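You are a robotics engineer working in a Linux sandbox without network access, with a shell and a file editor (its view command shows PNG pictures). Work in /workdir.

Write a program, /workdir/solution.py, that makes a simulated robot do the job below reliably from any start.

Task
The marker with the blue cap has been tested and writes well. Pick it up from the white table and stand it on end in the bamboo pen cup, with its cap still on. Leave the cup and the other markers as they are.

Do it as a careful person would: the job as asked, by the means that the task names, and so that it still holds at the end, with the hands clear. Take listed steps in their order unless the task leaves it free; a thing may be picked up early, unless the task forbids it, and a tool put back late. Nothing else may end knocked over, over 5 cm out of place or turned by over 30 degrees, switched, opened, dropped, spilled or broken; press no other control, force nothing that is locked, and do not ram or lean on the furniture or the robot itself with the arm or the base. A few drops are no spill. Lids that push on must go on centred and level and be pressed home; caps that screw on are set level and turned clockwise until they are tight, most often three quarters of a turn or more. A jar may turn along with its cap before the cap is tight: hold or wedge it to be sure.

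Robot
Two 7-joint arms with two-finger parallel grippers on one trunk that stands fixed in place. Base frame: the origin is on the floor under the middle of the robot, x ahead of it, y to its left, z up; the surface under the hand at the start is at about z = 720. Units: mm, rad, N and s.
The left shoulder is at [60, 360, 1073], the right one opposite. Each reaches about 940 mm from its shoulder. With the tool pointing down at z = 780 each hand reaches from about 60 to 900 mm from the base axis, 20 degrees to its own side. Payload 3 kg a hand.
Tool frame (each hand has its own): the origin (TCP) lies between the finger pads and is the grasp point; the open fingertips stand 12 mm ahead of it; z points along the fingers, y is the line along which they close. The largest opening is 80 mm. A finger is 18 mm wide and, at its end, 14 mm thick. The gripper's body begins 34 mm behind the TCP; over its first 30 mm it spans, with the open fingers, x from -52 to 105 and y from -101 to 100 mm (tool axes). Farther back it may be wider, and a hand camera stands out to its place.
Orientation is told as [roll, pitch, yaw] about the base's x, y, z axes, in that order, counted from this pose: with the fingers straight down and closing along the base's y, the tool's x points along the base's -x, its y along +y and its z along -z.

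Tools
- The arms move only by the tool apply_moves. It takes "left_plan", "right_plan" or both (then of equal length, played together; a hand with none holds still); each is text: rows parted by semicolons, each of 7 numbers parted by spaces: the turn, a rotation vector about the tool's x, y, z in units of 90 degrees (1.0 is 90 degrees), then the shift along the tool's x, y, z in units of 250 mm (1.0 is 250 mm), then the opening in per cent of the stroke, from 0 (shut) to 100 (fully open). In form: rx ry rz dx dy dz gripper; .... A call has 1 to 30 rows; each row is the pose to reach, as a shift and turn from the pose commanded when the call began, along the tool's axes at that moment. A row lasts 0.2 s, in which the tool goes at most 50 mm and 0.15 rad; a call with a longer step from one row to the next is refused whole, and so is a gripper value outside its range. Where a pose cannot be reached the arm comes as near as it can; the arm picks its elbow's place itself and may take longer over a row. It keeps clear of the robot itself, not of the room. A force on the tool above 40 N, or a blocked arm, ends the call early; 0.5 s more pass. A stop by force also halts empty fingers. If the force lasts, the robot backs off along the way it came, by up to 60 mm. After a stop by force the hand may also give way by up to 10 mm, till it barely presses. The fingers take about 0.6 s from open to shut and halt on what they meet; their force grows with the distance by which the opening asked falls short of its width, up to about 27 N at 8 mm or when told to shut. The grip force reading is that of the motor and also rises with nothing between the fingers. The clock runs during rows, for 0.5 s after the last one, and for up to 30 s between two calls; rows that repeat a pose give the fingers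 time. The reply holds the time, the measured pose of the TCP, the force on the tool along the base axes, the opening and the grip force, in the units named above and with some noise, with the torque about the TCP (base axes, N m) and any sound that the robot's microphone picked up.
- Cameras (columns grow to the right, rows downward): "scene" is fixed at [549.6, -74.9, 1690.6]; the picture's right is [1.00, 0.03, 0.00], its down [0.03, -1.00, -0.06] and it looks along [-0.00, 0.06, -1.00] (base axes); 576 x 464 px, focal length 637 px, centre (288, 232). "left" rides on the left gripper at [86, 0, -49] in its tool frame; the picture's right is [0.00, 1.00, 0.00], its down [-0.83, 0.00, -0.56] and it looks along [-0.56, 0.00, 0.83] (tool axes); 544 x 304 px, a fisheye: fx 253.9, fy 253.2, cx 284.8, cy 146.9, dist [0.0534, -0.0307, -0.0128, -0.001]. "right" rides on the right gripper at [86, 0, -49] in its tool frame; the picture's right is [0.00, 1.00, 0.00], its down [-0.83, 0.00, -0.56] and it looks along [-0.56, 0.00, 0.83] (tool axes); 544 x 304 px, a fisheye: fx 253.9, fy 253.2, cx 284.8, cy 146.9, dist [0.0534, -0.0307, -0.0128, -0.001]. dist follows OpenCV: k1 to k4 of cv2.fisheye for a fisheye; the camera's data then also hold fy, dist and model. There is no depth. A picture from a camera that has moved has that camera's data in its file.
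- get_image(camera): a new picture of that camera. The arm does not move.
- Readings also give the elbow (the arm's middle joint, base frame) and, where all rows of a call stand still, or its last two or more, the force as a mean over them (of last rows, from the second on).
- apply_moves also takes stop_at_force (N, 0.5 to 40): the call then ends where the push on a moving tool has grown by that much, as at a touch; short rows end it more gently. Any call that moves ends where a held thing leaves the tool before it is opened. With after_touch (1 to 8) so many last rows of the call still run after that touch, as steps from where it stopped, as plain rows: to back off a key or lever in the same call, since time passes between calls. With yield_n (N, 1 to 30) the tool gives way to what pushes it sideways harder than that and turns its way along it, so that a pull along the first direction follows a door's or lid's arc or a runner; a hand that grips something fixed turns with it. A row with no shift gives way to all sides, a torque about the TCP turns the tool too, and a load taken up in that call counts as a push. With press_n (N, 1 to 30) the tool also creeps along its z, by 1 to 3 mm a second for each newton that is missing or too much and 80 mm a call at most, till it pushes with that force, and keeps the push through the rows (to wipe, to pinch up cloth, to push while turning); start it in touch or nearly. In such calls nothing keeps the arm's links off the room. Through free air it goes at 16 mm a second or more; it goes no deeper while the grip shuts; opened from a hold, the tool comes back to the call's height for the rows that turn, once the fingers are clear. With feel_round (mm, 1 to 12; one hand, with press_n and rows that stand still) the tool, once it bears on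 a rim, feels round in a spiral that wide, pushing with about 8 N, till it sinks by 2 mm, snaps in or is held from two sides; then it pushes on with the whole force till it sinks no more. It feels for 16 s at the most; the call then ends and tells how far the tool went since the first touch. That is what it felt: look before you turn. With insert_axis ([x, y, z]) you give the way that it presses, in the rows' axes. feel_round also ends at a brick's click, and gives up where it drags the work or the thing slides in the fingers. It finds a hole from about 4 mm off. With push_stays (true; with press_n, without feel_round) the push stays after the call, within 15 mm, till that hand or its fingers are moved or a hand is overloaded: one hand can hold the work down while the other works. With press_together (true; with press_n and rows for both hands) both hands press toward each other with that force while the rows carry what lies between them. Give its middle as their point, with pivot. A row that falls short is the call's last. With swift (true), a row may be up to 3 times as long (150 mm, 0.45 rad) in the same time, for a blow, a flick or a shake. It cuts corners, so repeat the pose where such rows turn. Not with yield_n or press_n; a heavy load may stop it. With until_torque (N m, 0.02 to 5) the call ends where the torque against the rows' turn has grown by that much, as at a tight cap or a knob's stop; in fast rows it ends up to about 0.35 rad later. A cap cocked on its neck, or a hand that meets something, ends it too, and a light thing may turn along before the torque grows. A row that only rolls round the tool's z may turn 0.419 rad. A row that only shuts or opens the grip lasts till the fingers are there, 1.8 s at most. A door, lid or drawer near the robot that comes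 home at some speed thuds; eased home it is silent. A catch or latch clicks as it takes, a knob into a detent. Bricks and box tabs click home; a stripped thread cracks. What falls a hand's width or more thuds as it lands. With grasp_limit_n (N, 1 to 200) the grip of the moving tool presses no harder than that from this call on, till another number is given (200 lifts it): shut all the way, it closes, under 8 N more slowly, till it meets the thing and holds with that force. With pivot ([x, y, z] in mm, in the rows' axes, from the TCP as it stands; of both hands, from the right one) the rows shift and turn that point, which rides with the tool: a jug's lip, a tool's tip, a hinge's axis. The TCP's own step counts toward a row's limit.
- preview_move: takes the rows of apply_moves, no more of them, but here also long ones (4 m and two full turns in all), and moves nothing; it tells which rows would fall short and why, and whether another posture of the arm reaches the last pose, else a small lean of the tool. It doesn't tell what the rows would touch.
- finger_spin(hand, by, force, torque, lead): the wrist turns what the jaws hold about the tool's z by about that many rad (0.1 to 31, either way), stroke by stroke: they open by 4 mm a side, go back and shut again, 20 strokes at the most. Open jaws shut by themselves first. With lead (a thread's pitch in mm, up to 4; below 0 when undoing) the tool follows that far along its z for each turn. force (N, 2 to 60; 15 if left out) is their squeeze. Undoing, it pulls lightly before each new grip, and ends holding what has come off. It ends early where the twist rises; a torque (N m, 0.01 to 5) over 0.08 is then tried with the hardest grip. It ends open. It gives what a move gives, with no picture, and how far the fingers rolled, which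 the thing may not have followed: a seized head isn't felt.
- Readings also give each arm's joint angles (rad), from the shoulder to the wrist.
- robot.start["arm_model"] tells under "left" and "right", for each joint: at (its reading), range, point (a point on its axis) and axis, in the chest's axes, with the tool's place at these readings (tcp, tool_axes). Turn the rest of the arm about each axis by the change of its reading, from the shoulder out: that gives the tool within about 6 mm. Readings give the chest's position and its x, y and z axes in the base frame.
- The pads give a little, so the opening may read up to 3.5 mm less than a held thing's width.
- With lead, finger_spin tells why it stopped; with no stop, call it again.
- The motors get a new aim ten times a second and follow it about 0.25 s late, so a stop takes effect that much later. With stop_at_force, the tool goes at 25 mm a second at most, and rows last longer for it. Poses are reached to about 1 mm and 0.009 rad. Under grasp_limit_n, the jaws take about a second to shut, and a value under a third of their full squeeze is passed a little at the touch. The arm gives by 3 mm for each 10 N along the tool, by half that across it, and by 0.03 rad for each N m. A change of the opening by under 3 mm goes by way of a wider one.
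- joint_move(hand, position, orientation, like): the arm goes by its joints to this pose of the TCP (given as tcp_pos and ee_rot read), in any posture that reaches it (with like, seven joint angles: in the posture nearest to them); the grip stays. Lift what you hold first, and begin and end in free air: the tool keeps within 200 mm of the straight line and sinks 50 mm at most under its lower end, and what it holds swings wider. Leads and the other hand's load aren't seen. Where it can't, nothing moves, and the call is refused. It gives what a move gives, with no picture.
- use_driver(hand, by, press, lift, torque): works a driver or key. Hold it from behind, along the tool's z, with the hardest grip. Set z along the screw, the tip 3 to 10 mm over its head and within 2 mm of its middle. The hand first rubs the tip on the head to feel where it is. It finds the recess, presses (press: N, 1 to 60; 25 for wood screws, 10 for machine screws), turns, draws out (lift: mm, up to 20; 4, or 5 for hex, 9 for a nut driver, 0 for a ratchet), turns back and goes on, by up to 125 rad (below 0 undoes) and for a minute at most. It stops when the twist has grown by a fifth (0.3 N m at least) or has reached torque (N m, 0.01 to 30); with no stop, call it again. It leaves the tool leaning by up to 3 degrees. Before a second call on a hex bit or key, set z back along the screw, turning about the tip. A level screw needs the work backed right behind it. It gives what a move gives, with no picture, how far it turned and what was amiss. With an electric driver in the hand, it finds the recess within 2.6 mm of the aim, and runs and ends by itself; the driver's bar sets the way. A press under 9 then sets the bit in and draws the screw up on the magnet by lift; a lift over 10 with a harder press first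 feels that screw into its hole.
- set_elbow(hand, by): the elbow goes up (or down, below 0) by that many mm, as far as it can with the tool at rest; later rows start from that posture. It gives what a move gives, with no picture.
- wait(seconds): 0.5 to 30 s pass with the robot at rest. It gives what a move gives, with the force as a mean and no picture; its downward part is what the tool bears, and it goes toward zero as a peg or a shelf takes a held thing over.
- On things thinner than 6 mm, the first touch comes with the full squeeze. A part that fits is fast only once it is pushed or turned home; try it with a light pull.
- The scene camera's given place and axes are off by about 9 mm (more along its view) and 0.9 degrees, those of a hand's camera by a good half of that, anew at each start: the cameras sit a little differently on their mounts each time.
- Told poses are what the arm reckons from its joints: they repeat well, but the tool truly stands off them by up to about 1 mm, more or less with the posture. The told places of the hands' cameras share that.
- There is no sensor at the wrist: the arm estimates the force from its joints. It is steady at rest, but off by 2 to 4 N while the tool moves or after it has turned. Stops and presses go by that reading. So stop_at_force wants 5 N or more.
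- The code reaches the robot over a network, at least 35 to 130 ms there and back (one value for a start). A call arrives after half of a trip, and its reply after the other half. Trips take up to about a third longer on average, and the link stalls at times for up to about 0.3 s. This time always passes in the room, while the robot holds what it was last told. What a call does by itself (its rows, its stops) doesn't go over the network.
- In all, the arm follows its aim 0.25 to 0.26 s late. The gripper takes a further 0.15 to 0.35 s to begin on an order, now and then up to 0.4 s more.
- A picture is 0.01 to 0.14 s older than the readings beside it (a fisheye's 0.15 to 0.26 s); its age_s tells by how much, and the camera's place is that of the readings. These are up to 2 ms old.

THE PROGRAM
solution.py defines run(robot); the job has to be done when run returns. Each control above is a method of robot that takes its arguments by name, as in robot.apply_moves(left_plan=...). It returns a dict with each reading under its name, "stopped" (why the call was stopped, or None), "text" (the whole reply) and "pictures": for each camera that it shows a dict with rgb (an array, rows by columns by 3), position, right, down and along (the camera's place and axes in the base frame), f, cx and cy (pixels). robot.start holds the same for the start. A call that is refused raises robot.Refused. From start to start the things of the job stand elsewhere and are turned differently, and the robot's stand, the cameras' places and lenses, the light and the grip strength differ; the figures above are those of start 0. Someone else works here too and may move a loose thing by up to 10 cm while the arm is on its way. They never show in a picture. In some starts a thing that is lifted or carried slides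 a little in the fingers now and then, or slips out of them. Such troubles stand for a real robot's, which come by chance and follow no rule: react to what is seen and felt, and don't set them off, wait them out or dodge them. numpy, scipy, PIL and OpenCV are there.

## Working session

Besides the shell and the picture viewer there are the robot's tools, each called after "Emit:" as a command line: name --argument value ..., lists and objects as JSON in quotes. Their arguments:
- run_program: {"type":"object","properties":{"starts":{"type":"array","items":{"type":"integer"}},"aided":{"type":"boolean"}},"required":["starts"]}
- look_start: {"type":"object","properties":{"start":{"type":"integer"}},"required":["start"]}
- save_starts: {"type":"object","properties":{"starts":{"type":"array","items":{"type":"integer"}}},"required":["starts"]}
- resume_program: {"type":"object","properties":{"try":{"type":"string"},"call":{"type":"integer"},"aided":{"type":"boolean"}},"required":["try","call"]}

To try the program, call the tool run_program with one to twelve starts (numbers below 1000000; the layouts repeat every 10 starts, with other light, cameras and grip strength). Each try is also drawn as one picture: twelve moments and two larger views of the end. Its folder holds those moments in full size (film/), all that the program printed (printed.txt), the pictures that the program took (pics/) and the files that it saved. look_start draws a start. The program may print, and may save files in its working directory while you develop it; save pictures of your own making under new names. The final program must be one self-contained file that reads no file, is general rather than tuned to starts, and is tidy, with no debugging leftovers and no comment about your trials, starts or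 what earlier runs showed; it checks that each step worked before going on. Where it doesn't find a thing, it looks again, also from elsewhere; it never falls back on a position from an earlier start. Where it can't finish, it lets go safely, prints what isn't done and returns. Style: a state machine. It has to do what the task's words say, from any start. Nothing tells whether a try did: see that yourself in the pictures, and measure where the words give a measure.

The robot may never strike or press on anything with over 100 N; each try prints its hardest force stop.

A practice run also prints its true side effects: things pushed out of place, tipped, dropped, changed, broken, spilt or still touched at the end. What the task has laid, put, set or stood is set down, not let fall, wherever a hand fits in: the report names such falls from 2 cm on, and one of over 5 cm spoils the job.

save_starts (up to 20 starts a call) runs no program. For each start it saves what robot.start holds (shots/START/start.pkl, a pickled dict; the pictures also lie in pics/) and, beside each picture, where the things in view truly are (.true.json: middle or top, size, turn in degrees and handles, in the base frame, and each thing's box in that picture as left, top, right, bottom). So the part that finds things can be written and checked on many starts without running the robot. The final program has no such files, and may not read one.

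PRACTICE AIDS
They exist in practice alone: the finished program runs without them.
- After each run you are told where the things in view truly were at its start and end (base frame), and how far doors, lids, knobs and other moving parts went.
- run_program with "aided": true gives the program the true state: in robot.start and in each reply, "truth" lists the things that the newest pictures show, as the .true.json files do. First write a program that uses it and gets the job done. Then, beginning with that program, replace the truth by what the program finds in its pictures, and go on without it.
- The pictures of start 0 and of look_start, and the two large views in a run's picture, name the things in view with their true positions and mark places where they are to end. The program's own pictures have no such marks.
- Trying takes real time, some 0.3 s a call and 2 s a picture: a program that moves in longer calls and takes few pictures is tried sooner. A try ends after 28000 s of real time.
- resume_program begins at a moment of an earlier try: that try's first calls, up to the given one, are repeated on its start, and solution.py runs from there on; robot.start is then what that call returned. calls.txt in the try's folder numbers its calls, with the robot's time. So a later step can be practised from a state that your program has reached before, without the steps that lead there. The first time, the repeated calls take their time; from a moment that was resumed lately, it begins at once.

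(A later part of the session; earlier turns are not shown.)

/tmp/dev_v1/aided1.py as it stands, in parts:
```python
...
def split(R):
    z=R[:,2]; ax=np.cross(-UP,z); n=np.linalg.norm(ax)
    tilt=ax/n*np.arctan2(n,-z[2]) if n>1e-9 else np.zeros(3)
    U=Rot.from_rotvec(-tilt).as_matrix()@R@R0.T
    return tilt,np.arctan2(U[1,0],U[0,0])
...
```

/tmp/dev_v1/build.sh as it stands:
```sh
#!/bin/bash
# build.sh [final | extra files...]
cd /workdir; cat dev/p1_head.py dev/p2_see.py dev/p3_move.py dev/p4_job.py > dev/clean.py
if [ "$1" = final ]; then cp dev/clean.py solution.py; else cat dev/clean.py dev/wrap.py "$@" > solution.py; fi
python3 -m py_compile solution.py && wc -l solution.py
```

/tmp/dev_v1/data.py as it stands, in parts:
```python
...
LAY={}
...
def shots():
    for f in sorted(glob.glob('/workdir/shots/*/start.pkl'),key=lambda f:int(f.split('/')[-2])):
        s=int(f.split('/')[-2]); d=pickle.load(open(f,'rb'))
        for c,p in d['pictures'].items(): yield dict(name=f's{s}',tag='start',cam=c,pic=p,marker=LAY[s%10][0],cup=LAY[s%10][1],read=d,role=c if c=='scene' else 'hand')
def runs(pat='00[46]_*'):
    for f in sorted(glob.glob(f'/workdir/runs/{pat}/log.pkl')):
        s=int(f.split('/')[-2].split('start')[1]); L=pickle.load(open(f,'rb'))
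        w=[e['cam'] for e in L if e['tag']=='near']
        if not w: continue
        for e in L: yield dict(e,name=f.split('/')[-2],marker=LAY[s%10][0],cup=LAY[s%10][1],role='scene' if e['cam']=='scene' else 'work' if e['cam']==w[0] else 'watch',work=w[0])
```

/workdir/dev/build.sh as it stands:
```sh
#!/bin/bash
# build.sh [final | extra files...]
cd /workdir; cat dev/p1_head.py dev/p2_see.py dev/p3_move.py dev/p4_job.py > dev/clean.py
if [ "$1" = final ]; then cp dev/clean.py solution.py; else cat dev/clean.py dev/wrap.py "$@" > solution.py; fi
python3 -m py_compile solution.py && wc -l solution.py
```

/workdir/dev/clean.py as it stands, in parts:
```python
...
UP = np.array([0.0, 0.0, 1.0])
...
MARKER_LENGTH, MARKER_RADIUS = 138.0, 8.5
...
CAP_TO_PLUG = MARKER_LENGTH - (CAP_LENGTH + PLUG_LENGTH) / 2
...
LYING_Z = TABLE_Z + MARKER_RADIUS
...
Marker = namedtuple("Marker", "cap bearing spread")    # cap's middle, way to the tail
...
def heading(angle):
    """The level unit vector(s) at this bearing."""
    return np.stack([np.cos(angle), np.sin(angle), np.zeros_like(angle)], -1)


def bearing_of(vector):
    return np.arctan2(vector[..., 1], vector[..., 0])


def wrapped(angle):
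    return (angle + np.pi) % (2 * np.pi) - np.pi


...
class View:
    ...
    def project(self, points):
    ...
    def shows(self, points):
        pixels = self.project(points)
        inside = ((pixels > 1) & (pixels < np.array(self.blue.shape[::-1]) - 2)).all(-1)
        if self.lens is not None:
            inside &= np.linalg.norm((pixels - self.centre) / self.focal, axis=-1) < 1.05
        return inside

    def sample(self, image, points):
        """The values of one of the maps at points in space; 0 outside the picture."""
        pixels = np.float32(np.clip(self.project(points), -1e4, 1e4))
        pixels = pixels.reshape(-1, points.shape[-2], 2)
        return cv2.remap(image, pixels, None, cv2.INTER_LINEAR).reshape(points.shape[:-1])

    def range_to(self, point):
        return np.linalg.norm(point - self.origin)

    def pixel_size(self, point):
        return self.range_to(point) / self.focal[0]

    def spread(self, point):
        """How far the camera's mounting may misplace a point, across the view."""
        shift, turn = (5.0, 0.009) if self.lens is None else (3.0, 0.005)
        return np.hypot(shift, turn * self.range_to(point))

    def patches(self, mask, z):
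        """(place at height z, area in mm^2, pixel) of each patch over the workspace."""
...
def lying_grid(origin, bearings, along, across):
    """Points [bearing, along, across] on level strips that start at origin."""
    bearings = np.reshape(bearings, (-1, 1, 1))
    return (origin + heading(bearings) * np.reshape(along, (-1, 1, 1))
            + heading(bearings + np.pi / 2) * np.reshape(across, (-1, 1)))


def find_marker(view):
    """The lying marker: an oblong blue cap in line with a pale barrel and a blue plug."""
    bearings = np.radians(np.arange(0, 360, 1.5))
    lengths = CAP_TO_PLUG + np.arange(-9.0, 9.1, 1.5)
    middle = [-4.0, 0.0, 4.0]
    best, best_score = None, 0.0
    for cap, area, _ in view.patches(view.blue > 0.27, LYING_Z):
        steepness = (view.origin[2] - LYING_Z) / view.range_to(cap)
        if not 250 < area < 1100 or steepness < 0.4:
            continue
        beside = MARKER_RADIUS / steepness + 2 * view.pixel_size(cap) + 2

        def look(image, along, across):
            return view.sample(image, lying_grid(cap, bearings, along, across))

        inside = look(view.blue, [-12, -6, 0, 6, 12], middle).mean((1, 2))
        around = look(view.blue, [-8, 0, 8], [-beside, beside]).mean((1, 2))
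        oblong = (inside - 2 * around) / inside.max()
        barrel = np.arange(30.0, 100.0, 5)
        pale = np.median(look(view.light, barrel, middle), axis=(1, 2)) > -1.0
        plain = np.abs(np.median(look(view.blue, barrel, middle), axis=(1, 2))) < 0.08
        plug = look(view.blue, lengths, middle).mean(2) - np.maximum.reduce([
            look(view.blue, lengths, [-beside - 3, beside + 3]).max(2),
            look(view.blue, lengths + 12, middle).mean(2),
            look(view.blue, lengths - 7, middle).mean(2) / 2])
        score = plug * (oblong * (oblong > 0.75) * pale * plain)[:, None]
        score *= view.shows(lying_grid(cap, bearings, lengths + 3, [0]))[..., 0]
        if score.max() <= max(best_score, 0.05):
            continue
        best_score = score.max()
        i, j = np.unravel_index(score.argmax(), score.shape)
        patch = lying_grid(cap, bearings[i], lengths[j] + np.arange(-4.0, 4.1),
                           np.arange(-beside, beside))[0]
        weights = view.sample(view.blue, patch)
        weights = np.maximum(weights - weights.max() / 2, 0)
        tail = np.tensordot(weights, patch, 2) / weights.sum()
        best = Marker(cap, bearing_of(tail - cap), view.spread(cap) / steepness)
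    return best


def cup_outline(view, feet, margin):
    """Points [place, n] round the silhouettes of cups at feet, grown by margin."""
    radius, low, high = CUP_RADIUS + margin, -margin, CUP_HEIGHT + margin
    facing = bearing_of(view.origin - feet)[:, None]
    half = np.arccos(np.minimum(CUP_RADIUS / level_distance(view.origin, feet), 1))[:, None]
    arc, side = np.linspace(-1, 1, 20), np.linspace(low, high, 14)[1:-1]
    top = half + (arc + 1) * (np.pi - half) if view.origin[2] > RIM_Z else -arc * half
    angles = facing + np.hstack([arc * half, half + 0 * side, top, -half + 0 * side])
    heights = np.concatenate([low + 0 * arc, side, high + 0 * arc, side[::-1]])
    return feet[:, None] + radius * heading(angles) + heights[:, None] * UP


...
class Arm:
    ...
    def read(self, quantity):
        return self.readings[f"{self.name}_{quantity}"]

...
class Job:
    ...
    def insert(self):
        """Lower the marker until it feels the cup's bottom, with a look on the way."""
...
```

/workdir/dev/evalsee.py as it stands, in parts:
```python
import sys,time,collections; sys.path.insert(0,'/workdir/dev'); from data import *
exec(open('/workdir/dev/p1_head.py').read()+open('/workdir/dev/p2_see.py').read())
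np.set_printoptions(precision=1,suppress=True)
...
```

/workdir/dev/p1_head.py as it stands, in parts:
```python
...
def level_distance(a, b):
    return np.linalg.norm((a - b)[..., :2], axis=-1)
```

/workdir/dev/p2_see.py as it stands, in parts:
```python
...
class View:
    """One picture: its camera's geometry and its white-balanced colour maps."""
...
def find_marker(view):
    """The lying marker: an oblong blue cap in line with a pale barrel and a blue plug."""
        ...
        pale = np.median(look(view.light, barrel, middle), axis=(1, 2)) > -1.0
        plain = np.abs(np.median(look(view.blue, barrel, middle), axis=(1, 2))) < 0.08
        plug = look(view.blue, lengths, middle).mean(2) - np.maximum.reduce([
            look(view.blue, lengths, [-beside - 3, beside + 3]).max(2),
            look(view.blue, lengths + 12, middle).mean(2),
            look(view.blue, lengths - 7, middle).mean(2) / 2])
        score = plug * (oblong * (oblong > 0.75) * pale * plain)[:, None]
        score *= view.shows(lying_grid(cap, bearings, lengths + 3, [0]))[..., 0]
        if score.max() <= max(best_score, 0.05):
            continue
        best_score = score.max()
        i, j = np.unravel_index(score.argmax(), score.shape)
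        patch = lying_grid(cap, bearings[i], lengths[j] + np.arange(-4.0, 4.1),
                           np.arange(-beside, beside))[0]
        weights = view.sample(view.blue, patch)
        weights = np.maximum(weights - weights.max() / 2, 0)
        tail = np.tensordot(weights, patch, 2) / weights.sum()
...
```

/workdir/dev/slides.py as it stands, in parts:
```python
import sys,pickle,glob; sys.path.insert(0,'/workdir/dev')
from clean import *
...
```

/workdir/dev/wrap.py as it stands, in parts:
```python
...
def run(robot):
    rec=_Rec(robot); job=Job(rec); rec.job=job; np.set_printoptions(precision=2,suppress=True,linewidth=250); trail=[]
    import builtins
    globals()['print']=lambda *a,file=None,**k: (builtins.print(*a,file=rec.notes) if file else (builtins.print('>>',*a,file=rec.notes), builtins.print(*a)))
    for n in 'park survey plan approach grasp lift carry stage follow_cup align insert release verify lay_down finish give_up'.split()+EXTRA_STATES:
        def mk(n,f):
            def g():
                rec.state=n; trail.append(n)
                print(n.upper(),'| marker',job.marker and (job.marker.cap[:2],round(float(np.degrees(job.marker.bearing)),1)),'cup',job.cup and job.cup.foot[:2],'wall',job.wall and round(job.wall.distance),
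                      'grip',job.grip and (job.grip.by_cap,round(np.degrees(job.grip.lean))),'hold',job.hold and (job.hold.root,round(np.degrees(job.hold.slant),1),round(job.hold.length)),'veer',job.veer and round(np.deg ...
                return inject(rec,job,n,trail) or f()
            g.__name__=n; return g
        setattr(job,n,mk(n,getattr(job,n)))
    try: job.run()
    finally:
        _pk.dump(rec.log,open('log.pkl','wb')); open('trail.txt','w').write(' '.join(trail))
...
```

View /tmp/s.png

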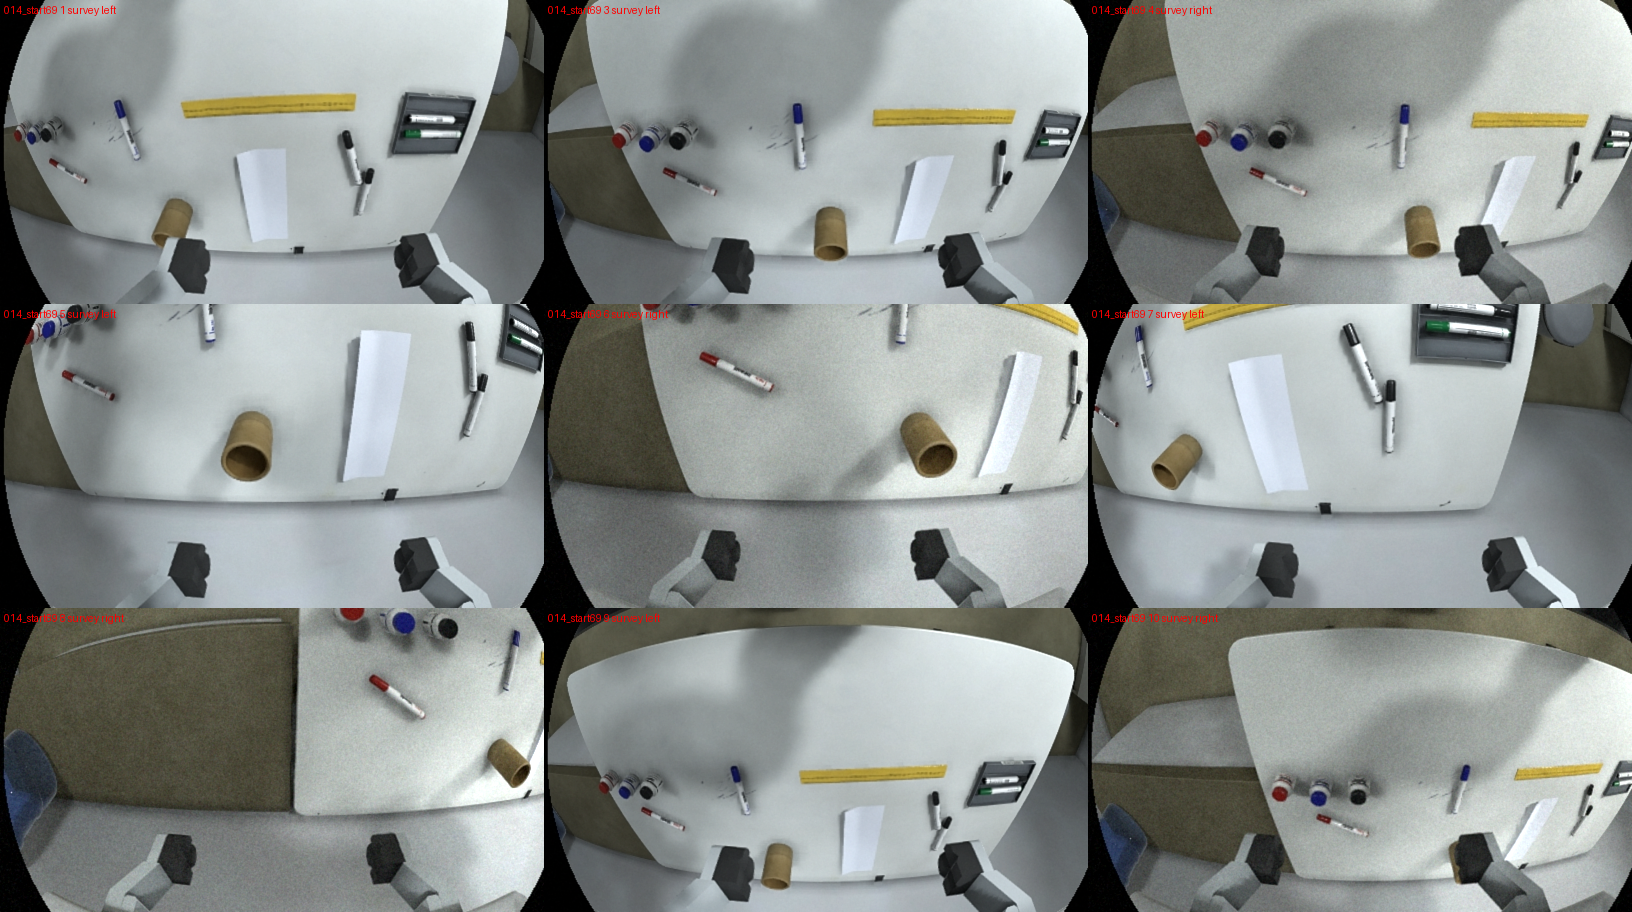

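```bash
cd /workdir; cat > dev/margins.py <<'E'
import sys,pickle,glob,collections; sys.path.insert(0,'/workdir/dev')
src=open('/workdir/dev/p1_head.py').read()+open('/workdir/dev/p2_see.py').read()
src=src.replace("        if score.max() <= max(best_score, 0.05):","        DBG.append((cap,area,score.max(),oblong[np.unravel_index(score.argmax(), score.shape)[0]],view.blue[int(_[1]),int(_[0])]))\n        if score.max() <= max(best_score, 0.05):")
DBG=[]; exec(src)
from data import LAY
np.set_printoptions(precision=2,suppress=True,linewidth=200)
R=collections.defaultdict(list); F=[]
def do(name,s,key,pic):
    DBG.clear(); v=View(pic); m=find_marker(v); cap=LAY[s%10][0]-[55,0,0]
    t=[d for d in DBG if level_distance(d[0],cap)<40]
    R[key].append((t[0][2],t[0][1],t[0][3],t[0][4],name) if t else (0,0,0,0,name))
    F.extend((round(d[2],3),name,key,d[0].round()) for d in DBG if level_distance(d[0],cap)>=40)
for f in sorted(glob.glob('/workdir/runs/0[01]*/log.pkl')):
    name=f.split('/')[-2]
    if int(name[:3])<9: continue
    s=int(name.split('start')[1]); L=pickle.load(open(f,'rb')); n=0
    for i,e in enumerate(L[:5]):
        if e['tag']=='survey' and i<3: do(name,s,'survey '+e['cam'],e['pic'])
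        if e['tag']=='approach': do(name,s,f'approach{i}',e['pic'])
for f in sorted(glob.glob('/workdir/shots/*/start.pkl')):
    s=int(f.split('/')[-2]); do(f's{s}',s,'shot scene',pickle.load(open(f,'rb'))['pictures']['scene'])
for k,v in R.items():
    v.sort(); a=np.array([x[:4] for x in v]); ok=a[:,0]>0
    print(k,len(v),'score low',a[:6,0],'median',np.median(a[:,0]).round(2),'area',a[ok,1].min().round(),a[ok,1].max().round(),'oblong min',a[ok,2].min().round(2),'blue min',a[ok,3].min().round(2),[x[4] for x in v[:3]])
print(sorted(F,key=lambda x:-x[0])[:5])
E
python3 dev/margins.py
```

```text
survey scene 32 score low [0.06 0.15 0.16 0.16 0.17 0.18] median 0.45 area 417.0 610.0 oblong min 0.93 blue min 0.61 ['014_start65', '013_start40', '014_start69']
survey left 32 score low [0.03 0.04 0.04 0.05 0.05 0.06] median 0.07 area 497.0 680.0 oblong min 0.91 blue min 0.55 ['013_start48', '014_start66', '014_start63']
survey right 32 score low [0.02 0.03 0.04 0.04 0.04 0.04] median 0.06 area 529.0 671.0 oblong min 0.91 blue min 0.54 ['013_start49', '014_start63', '013_start44']
approach3 31 score low [0.   0.07 0.31 0.33 0.33 0.33] median 0.46 area 474.0 620.0 oblong min 0.96 blue min 0.67 ['014_start60', '014_start67', '013_start48']
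approach4 29 score low [0.06 0.08 0.26 0.52 0.53 0.53] median 0.62 area 456.0 640.0 oblong min 0.97 blue min 0.9 ['012_start32', '014_start67', '014_start62']
shot scene 20 score low [0.08 0.1  0.11 0.13 0.25 0.3 ] median 0.36 area 409.0 566.0 oblong min 0.96 blue min 0.51 ['s3', 's13', 's10']
[(np.float32(0.035), '012_start32', 'survey scene', array([ 519., -360.,  728.])), (np.float32(0.017), '013_start42', 'survey left', array([ 536., -430.,  728.])), (np.float32(0.017), '013_start50', 'approach3', array([ 511., -367.,  728.])), (np.float32(0.017), 's10', 'shot scene', array([ 513., -318.,  728.])), (np.float32(0.015), '014_start61', 'approach3', array([ 504., -312.,  728.]))]
```

Emit:
save_starts --starts '[200,201,202,203,204,205,206,207,208,209,210,211,212,213,214,215,216,217,218,219]'

```text
shots/200: start.pkl, pics/000_scene.true.json, pics/000_right.true.json, pics/000_left.true.json
shots/201: start.pkl, pics/000_scene.true.json, pics/000_right.true.json, pics/000_left.true.json
shots/202: start.pkl, pics/000_scene.true.json, pics/000_right.true.json, pics/000_left.true.json
shots/203: start.pkl, pics/000_scene.true.json, pics/000_right.true.json, pics/000_left.true.json
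shots/204: start.pkl, pics/000_scene.true.json, pics/000_right.true.json, pics/000_left.true.json
shots/205: start.pkl, pics/000_scene.true.json, pics/000_right.true.json, pics/000_left.true.json
shots/206: start.pkl, pics/000_scene.true.json, pics/000_right.true.json, pics/000_left.true.json
shots/207: start.pkl, pics/000_scene.true.json, pics/000_right.true.json, pics/000_left.true.json
shots/208: start.pkl, pics/000_scene.true.json, pics/000_right.true.json, pics/000_left.true.json
shots/209: start.pkl, pics/000_scene.true.json, pics/000_right.true.json, pics/000_left.true.json
shots/210: start.pkl, pics/000_scene.true.json, pics/000_right.true.json, pics/000_left.true.json
shots/211: start.pkl, pics/000_scene.true.json, pics/000_right.true.json, pics/000_left.true.json
shots/212: start.pkl, pics/000_scene.true.json, pics/000_right.true.json, pics/000_left.true.json
shots/213: start.pkl, pics/000_scene.true.json, pics/000_right.true.json, pics/000_left.true.json
shots/214: start.pkl, pics/000_scene.true.json, pics/000_right.true.json, pics/000_left.true.json
shots/215: start.pkl, pics/000_scene.true.json, pics/000_right.true.json, pics/000_left.true.json
shots/216: start.pkl, pics/000_scene.true.json, pics/000_right.true.json, pics/000_left.true.json
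shots/217: start.pkl, pics/000_scene.true.json, pics/000_right.true.json, pics/000_left.true.json
shots/218: start.pkl, pics/000_scene.true.json, pics/000_right.true.json, pics/000_left.true.json
shots/219: start.pkl, pics/000_scene.true.json, pics/000_right.true.json, pics/000_left.true.json
```

```bash
cd /workdir; python3 dev/margins.py | tail -2; cat > /tmp/a.py <<'E'
import sys,pickle; sys.path.insert(0,'/workdir/dev')
from clean import *
from PIL import Image
from data import LAY
np.set_printoptions(precision=2,suppress=True,linewidth=220)
rows=[]
for r,i in (('012_start32',4),('014_start67',3),('014_start67',4),('014_start65',0),('013_start40',4),('s3',0)):
    s=int(r.split('start')[-1].lstrip('s'))
    pic=pickle.load(open(f'/workdir/runs/{r}/log.pkl','rb'))[i]['pic'] if r[0]!='s' else pickle.load(open(f'/workdir/shots/{s}/start.pkl','rb'))['pictures']['scene']
    v=View(pic); m=find_marker(v)
    g=lying_grid(m.cap,0.0,np.arange(-30,140,.5),np.arange(-20,20,.5))[0]
    rgb=np.dstack([v.sample(np.float32(pic['rgb'][...,k]),g) for k in range(3)]).transpose(1,0,2); rgb*=220/np.percentile(rgb,90)
    b=v.sample(v.blue,g).T
    rows.append(np.hstack([np.clip(rgb,0,255),np.dstack([np.clip(128+b*600,0,255)]*3)]))
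    print(r,i,np.degrees(m.bearing).round(1),'blue along',b[32:49].mean(0)[120:330:10])
Image.fromarray(np.uint8(np.vstack(rows))).resize((1360,960)).save('/tmp/s.png')
E
python3 /tmp/a.py
```

```text
shot scene 40 score low [0.08 0.08 0.08 0.1  0.11 0.13] median 0.37 area 409.0 588.0 oblong min 0.96 blue min 0.51 ['s214', 's3', 's203']
[(np.float32(0.035), '012_start32', 'survey scene', array([ 519., -360.,  728.])), (np.float32(0.017), '013_start42', 'survey left', array([ 536., -430.,  728.])), (np.float32(0.017), '013_start50', 'approach3', array([ 511., -367.,  728.])), (np.float32(0.017), 's10', 'shot scene', array([ 513., -318.,  728.])), (np.float32(0.015), '014_start61', 'approach3', array([ 504., -312.,  728.]))]
012_start32 4 -0.1 blue along [-0.02 -0.02 -0.02 -0.01 -0.01 -0.01 -0.   -0.    0.    0.    0.    0.01  0.01  0.    0.01  0.    0.    0.01  0.02 -0.01  0.53]
014_start67 3 0.3 blue along [ 0.   -0.    0.   -0.    0.    0.    0.    0.    0.    0.    0.    0.    0.01  0.01  0.01  0.01  0.01  0.04  0.05  0.    0.35]
014_start67 4 0.2 blue along [-0.02 -0.02 -0.02 -0.02 -0.02 -0.   -0.    0.    0.    0.    0.    0.    0.    0.01  0.01  0.01  0.01  0.01  0.01  0.14  0.01]
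014_start65 0 -1.1 blue along [-0.02 -0.02 -0.02 -0.02 -0.02 -0.02 -0.02 -0.02 -0.02 -0.01 -0.01 -0.01  0.    0.    0.01  0.02  0.01  0.01  0.05  0.   -0.01]
013_start40 4 1.0 blue along [ 0.    0.01  0.    0.01  0.01  0.01  0.01  0.01  0.01  0.01  0.02  0.01  0.01  0.01  0.01  0.01  0.03  0.   -0.    0.74 -0.01]
s3 0 0.8 blue along [-0.01 -0.01 -0.01 -0.01 -0.   -0.   -0.    0.    0.    0.    0.    0.    0.    0.    0.    0.01  0.03  0.    0.07  0.04  0.  ]
```

View /tmp/s.png

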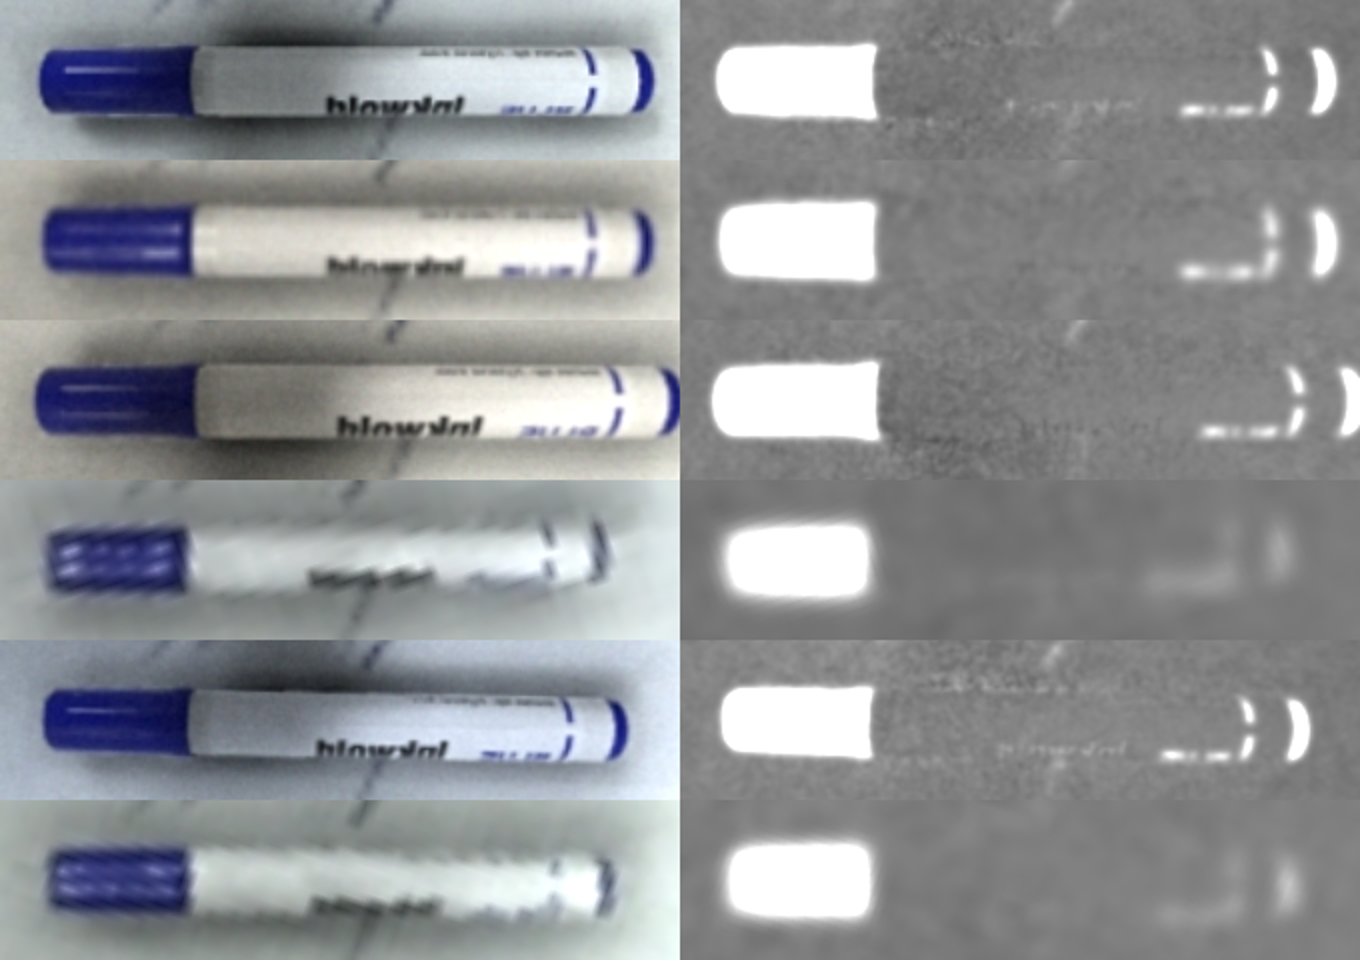

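```bash
cd /workdir; cat > dev/mkset.py <<'E'
# every picture with known truth for the blue marker -> /tmp/set.pkl
import sys,pickle,glob,json; sys.path.insert(0,'/workdir/dev')
from clean import *
from data import LAY, shots, runs
out=[]
for e in shots(): out.append(dict(name=e['name'],key='start '+e['role'],pic=e['pic'],cap=e['marker']-[55,0,0],bearing=0.))
for e in runs():
    if e['tag'] in('watch','pre','near'): out.append(dict(name=e['name'],key={'pre':'high','near':'low'}.get(e['tag'],'survey') if e['role']=='work' else 'survey '+e['role'],pic=e['pic'],cap=e['marker']-[55,0,0],bearing=0.))
    if e['tag'] in('end','down'): out.append(dict(name=e['name'],key='none',pic=e['pic'],cap=None))
for f in sorted(glob.glob('/workdir/runs/01[0-9]*/log.pkl')+glob.glob('/workdir/runs/009*/log.pkl')):
    name=f.split('/')[-2]; s=int(name.split('start')[1]); L=pickle.load(open(f,'rb')); touched=False
    others=None
    for i,e in enumerate(L):
        if name=='014_start66' and i>8: break
        if e['tag'] in('grasp','carry'): touched=True
        key='survey '+('scene' if e['cam']=='scene' else 'hand') if e['tag']=='survey' else 'high' if e['pic']['position'][2]>880 else 'low'
        if e['tag']=='verify': out.append(dict(name=f'{name}:{i}',key='none',pic=e['pic'],cap=None))
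        if e['tag'] not in('survey','approach'): continue
        if not touched: out.append(dict(name=f'{name}:{i}',key=key,pic=e['pic'],cap=LAY[s%10][0]-[55,0,0],bearing=0.)); continue
        T=e['truth']
        if not T: continue
        T=T['things'] if isinstance(T,dict) else T; off=LAY[s%10][0]-[534,0,728]
        fixed=np.array([[619,-315,729],[556,438,729],[649,500,729],[647,-267,728],[608,457,728],[704,500,728]])+off
        free=lambda n:[np.array(t['centre']) for t in T if t['name']==n and np.linalg.norm(fixed-t['centre'],axis=1).min()>12 and t['centre'][1]-off[1]<540]
        c,m=free('marker cap'),free('marker')
        if c and m and c[0][2]<735: out.append(dict(name=f'{name}:{i}',key=key+' moved',pic=e['pic'],cap=c[0],bearing=bearing_of(m[0]-c[0])))
        elif c and c[0][2]>735: out.append(dict(name=f'{name}:{i}',key='none',pic=e['pic'],cap=None))
pickle.dump(out,open('/tmp/set.pkl','wb')); print(Counter(e['key'] for e in out))
E
python3 dev/mkset.py
cat > /tmp/b.py <<'E'
import sys,pickle,collections; sys.path.insert(0,'/workdir/dev')
from clean import *
np.set_printoptions(precision=2,suppress=True,linewidth=200)
S=pickle.load(open('/tmp/set.pkl','rb'))
T=collections.defaultdict(list); F=[]
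bearings=np.radians(np.arange(0,360,1.0)); middle=[-4.,0,4.]
for e in S:
    view=View(e['pic'])
    for cap,area,_ in view.patches(view.blue>0.27,LYING_Z):
        steep=(view.origin[2]-LYING_Z)/view.range_to(cap)
        if not 250<area<1100 or steep<0.4: continue
        beside=MARKER_RADIUS/steep+2*view.pixel_size(cap)+2
        look=lambda im,al,ac: view.sample(im,lying_grid(cap,bearings,al,ac))
        inside=look(view.blue,[-12,-6,0,6,12],middle).mean((1,2)); around=look(view.blue,[-8,0,8],[-beside,beside]).mean((1,2))
        oblong=(inside-2*around)/inside.max()
        barrel=np.arange(30.,116,3)
        across=np.linspace(-beside-2,beside+2,17)
        P=np.median(look(view.light,barrel,across),axis=1)
        d=np.abs(P[:,2:]-P[:,:-2]); edge=np.sqrt(d[:,:6].max(1)*d[:,-6:].max(1))
        seen=view.shows(lying_grid(cap,bearings,[CAP_TO_PLUG],[0]))[:,0,0]
        sc=edge*(oblong>0.8)*seen; i=sc.argmax()
        if e['cap'] is not None and level_distance(cap,e['cap'])<40:
            if view.shows(e['cap']+heading(e['bearing'])*np.array([[-17.],[135]])).all():
                other=np.abs(wrapped(bearings-e['bearing']))>0.3
                T[e['key']].append((sc[i],np.degrees(wrapped(bearings[i]-e['bearing'])),oblong.max(),(sc*other).max()/max(sc[i],1e-6),area,e['name']))
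        else: F.append((round(sc[i],3),round(oblong.max(),2),round(area),cap.round(),round(steep,2),e['name'],e['key']))
for k,v in T.items():
    a=np.array([x[:5] for x in v]); print(k,len(v),'edge low',np.sort(a[:,0])[:3],'med',np.median(a[:,0]).round(2),'|err| top',np.sort(np.abs(a[:,1]))[-3:],'oblong',a[:,2].min().round(2),'rival',np.sort(a[:,3])[-3:])
print(len(F)); 
for f in sorted(F,key=lambda f:-f[0])[:14]: print(f)
print(np.sort([f[1] for f in F])[-30:])
E
python3 /tmp/b.py
```

```text
Counter({'none': 126, 'high': 81, 'start hand': 80, 'survey hand': 80, 'survey scene': 65, 'start scene': 40, 'survey watch': 28, 'high moved': 20, 'survey': 14, 'low': 14, 'survey hand moved': 6, 'survey scene moved': 3})
start scene 40 edge low [0.27 0.27 0.29] med 0.32 |err| top [2. 3. 6.] oblong 0.96 rival [0.31 0.32 0.35]
start hand 55 edge low [0.16 0.16 0.17] med 0.22 |err| top [10. 10. 13.] oblong 0.91 rival [0.51 0.61 0.68]
survey scene 59 edge low [0.25 0.25 0.27] med 0.33 |err| top [167. 170. 171.] oblong 0.84 rival [1. 1. 1.]
survey 10 edge low [0.17 0.19 0.19] med 0.2 |err| top [2. 2. 2.] oblong 0.94 rival [0.37 0.45 0.46]
survey watch 26 edge low [0.17 0.18 0.23] med 0.29 |err| top [15. 15. 20.] oblong 0.91 rival [0.88 0.9  1.  ]
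high 76 edge low [0.3  0.31 0.32] med 0.39 |err| top [3. 3. 6.] oblong 0.96 rival [0.27 0.28 0.33]
survey hand 76 edge low [0.14 0.15 0.15] med 0.19 |err| top [12. 12. 14.] oblong 0.91 rival [0.75 0.76 0.81]
high moved 18 edge low [0.26 0.32 0.37] med 0.41 |err| top [3.23 3.96 4.23] oblong 0.96 rival [0.25 0.26 0.29]
survey scene moved 3 edge low [0.27 0.32 0.39] med 0.32 |err| top [1.04 2.   2.33] oblong 0.97 rival [0.2  0.2  0.24]
survey hand moved 6 edge low [0.18 0.19 0.21] med 0.23 |err| top [3.04 5.96 9.  ] oblong 0.92 rival [0.44 0.45 0.47]
238
(np.float32(0.973), np.float32(0.94), 712, array([ 507., -303.,  728.]), np.float64(0.55), '014_start61:8', 'high')
(np.float32(0.944), np.float32(0.87), 890, array([ 495., -316.,  728.]), np.float64(0.55), '014_start64:16', 'high moved')
(np.float32(0.927), np.float32(0.95), 597, array([ 509., -421.,  728.]), np.float64(0.55), '014_start62:3', 'high')
(np.float32(0.921), np.float32(0.94), 611, array([ 510., -365.,  728.]), np.float64(0.54), '014_start65:3', 'high')
(np.float32(0.918), np.float32(0.98), 568, array([ 496., -422.,  728.]), np.float64(0.54), '013_start42:3', 'high')
(np.float32(0.912), np.float32(0.83), 1039, array([ 494., -316.,  728.]), np.float64(0.55), '014_start64:3', 'high')
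(np.float32(0.898), np.float32(0.97), 912, array([ 512., -303.,  728.]), np.float64(0.56), '013_start47:3', 'high')
(np.float32(0.89), np.float32(1.07), 899, array([ 528., -454.,  728.]), np.float64(0.45), '012_start32:1', 'survey hand')
(np.float32(0.89), np.float32(0.86), 1047, array([ 506., -412.,  728.]), np.float64(0.56), '014_start63:3', 'high')
(np.float32(0.879), np.float32(0.88), 850, array([ 511., -367.,  728.]), np.float64(0.55), '013_start50:3', 'high')
(np.float32(0.869), np.float32(0.94), 571, array([ 508., -316.,  728.]), np.float64(0.55), '013_start44:3', 'high')
(np.float32(0.863), np.float32(0.97), 565, array([ 509., -421.,  728.]), np.float64(0.54), '014_start62:8', 'high')
(np.float32(0.846), np.float32(0.92), 888, array([ 505., -305.,  728.]), np.float64(0.55), '012_start31:9', 'high moved')
(np.float32(0.834), np.float32(0.91), 856, array([ 503., -410.,  728.]), np.float64(0.55), '012_start33:3', 'high')
[1.06 1.06 1.06 1.06 1.06 1.07 1.07 1.07 1.07 1.08 1.08 1.08 1.09 1.09 1.1  1.12 1.24 1.3  1.43 1.57 1.59 1.61 1.69 1.72 2.05 2.08 2.11 2.26 2.26 2.29]
```

```bash
cd /workdir; sed -i "s/\['position'\]\[2\]>880/['position'][2]>920/" dev/mkset.py; python3 dev/mkset.py; cd dev; cat > /tmp/e.py <<'E'
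import sys; sys.path.insert(0,'/workdir/dev')
old=open('p2_see.py').read()
a=old.index('def find_marker(view):'); b=old.index('def cup_outline(')
new='''def find_marker(view):
    """The lying marker: an oblong blue cap in line with a pale barrel and a blue plug."""
    height = view.origin[2] - LYING_Z
    length = CAP_TO_PLUG * height / (height - MARKER_RADIUS)    # as its top shows
    leeway = length * (0.05 + 25 / height)
    lengths = np.arange(length - leeway, length + leeway, 1.5)
    bearings = np.radians(np.arange(0, 360, 1.5))
    middle = [-4.0, 0.0, 4.0]
    best, best_score = None, 0.045
    for cap, area, _ in view.patches(view.blue > 0.27, LYING_Z):
        steepness = height / view.range_to(cap)
        if not 250 < area < 1100 or steepness < 0.4:
            continue
        beside = MARKER_RADIUS / steepness + 2 * view.pixel_size(cap) + 2

        def look(image, along, across):
            return view.sample(image, lying_grid(cap, bearings, along, across))

        inside = look(view.blue, [-12, -6, 0, 6, 12], middle).mean((1, 2))
        around = look(view.blue, [-8, 0, 8], [-beside, beside]).mean((1, 2))
        oblong = (inside - 2 * around) / inside.max()
        barrel = np.arange(30.0, 100.0, 5)
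        pale = np.median(look(view.light, barrel, middle), axis=(1, 2)) > -1.0
        plain = np.abs(np.median(look(view.blue, barrel, middle), axis=(1, 2))) < 0.08
        plug = look(view.blue, lengths, middle).mean(2) - np.maximum.reduce([
            look(view.blue, lengths, [-beside - 3, beside + 3]).max(2),
            look(view.blue, lengths + 12, middle).mean(2),
            look(view.blue, lengths - 7, middle).mean(2) / 2])
        score = plug * (np.minimum(oblong, 1) * (oblong > 0.75) * pale * plain)[:, None]
        score *= view.shows(lying_grid(cap, bearings, lengths + 3, [0]))[..., 0]
        if score.max() <= best_score:
            continue
        best_score = score.max()
        i, j = np.unravel_index(score.argmax(), score.shape)
        patch = lying_grid(cap, bearings[i], lengths[j] + np.arange(-4.0, 4.1),
                           np.arange(-beside, beside))[0]
        weights = view.sample(view.blue, patch)
        weights = np.maximum(weights - weights.max() / 2, 0)
        tail = np.tensordot(weights, patch, 2) / weights.sum()
        best = Marker(cap, bearing_of(tail - cap), view.spread(cap) / steepness)
        DBG[:]=[best_score,level_distance(tail,cap)/length]
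    return best
DBG=[]

'''
open('p2_see.py','w').write(old[:a]+new+old[b:])
E
python3 /tmp/e.py; ./build.sh; cat > evalmk.py <<'E'
import sys,pickle,collections; sys.path.insert(0,'/workdir/dev')
import clean; from clean import *
np.set_printoptions(precision=2,suppress=True,linewidth=200)
S=pickle.load(open('/tmp/set.pkl','rb')); T=collections.defaultdict(list); N=Counter(); DBG=getattr(clean,'DBG',[0,0])
for e in S:
    v=View(e['pic']); m=find_marker(v); k=e['key'].replace(' moved','')
    vis=e['cap'] is not None and v.shows(e['cap']+heading(e['bearing'])*np.array([[-17.],[135]])).all(); N[k]+=vis
    if m is None:
        if vis and k in('high','low','survey scene','start scene'): print('miss',e['name'],k)
    elif e['cap'] is None or level_distance(m.cap,e['cap'])>40 or abs(wrapped(m.bearing-e['bearing']))>.2: print('FALSE',e['name'],k,m,DBG)
    else:
        d=m.cap-e['cap']; u=heading(e['bearing']); T[k].append([*DBG,d@u,d@heading(e['bearing']+np.pi/2),np.degrees(wrapped(m.bearing-e['bearing'])),(m.cap-v.origin)@u,v.origin[2]])
for k,a in T.items():
    a=np.array(a); print(k,len(a),'/',N[k],'score low',np.sort(a[:,0])[:4],'\n   scale,along,across,deg,ahead,z mean',a[:,1:].mean(0),'sd',a[:,1:].std(0),'max',np.abs(a[:,2:5]).max(0))
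    if k in('high','low') and a[:,1].std()>0:
        c=np.polyfit(a[:,1]-1,a[:,2],1); print('   fit',c,'residual',(a[:,2]-np.polyval(c,a[:,1]-1)).std().round(2), 'range',a[:,1].min().round(2),a[:,1].max().round(2))
E
python3 evalmk.py
```

```text
Counter({'none': 126, 'start hand': 80, 'survey hand': 80, 'survey scene': 65, 'high': 49, 'low': 46, 'start scene': 40, 'survey watch': 28, 'survey': 14, 'high moved': 10, 'low moved': 10, 'survey hand moved': 6, 'survey scene moved': 3})
919 solution.py
miss 004_start1 survey scene
miss 004_start5 survey scene
miss 006_start10 survey scene
miss 006_start13 survey scene
miss 006_start3 survey scene
miss 006_start9 survey scene
miss 014_start60:3 high
start scene 40 / 40 score low [0.07 0.08 0.09 0.09] 
   scale,along,across,deg,ahead,z mean [   1.      1.15   -1.92    0.22 -128.54 1681.  ] sd [  0.01  11.26  10.72   0.52 181.49  72.4 ] max [24.98 26.88  1.59]
start hand 63 / 55 score low [0.05 0.05 0.06 0.06] 
   scale,along,across,deg,ahead,z mean [   0.98    0.11    0.07   -0.05   51.37 1142.12] sd [ 0.02  5.18  4.94  0.48 43.57 30.3 ] max [14.64 13.93  1.34]
survey scene 62 / 68 score low [0.05 0.07 0.09 0.1 ] 
   scale,along,across,deg,ahead,z mean [   1.     -1.     -2.8     0.06 -136.17 1668.29] sd [  0.01  10.9    9.56   0.62 164.17  48.46] max [20.76 20.23  1.58]
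survey 11 / 10 score low [0.05 0.06 0.06 0.08] 
   scale,along,across,deg,ahead,z mean [   0.99    1.15    1.8    -0.07   59.92 1147.63] sd [ 0.01  4.04  3.88  0.36 47.49 22.72] max [8.62 7.54 0.65]
survey watch 26 / 26 score low [0.22 0.24 0.25 0.26] 
   scale,along,across,deg,ahead,z mean [   0.98   -2.71   -1.54    0.28 -131.89  962.41] sd [ 0.03  6.02  3.87  0.72 54.56 22.25] max [11.87  8.71  1.53]
high 58 / 59 score low [0.31 0.33 0.34 0.34] 
   scale,along,across,deg,ahead,z mean [  0.99  -0.83  -0.58  -0.02 -50.17 959.88] sd [0.02 4.07 4.05 0.55 8.35 8.91] max [11.92 10.07  2.38]
   fit [-37.69  -1.16] residual 3.97 range 0.95 1.06
low 56 / 36 score low [0.05 0.46 0.48 0.48] 
   scale,along,across,deg,ahead,z mean [  0.98  -1.48  -0.58  -0.01 -49.38 878.26] sd [ 0.04  3.9   3.64  0.63  4.1  10.98] max [11.8   8.13  2.98]
   fit [-38.37  -2.25] residual 3.58 range 0.86 1.1
survey hand 68 / 82 score low [0.05 0.05 0.05 0.05] 
   scale,along,across,deg,ahead,z mean [   1.     -0.27    1.17    0.07  130.24 1128.65] sd [ 0.02  5.49  6.69  0.6  67.83  0.54] max [14.42 15.82  1.86]
```

```bash
cd /workdir; cat > /tmp/a.py <<'E'
import sys,pickle; sys.path.insert(0,'/workdir/dev')
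import clean; from clean import *
from PIL import Image
S=pickle.load(open('/tmp/set.pkl','rb')); R=[]
for e in S:
    if e['key'].startswith('low'):
        v=View(e['pic']); m=find_marker(v); px=v.project(e['cap']+heading(e['bearing'])*119+UP*8)
        R.append((round(float(clean.DBG[0]),2),round(float(clean.DBG[1]),2),e['name'],px.round(),e))
R.sort(key=lambda r:r[0])
for r in R[:4]: print(r[:4])
print(np.sort([r[3][1] for r in R]))
ims=[np.clip(r[4]['pic']['rgb']*(210/np.percentile(r[4]['pic']['rgb'],90)),0,255).astype('uint8') for r in R[:2]]
Image.fromarray(np.hstack(ims)).save('/tmp/s.png')
E
python3 /tmp/a.py
```

```text
(0.05, 0.86, '006_start4', array([287.,  11.]))
(0.46, 0.96, '012_start35:12', array([300.,  28.]))
(0.48, 0.96, '006_start2', array([284.,  11.]))
(0.48, 0.96, '012_start33:12', array([281.,  21.]))
[  8.   9.  10.  10.  10.  11.  11.  11.  11.  11.  12.  12.  13.  13.
  13.  13.  13.  14.  15.  16.  19.  21.  21.  21.  22.  23.  23.  24.
  24.  24.  24.  24.  25.  25.  25.  26.  26.  26.  27.  27.  27.  28.
  28.  28.  28.  29.  30.  31.  32.  34.  36.  38.  44. 230. 231. 248.]
```

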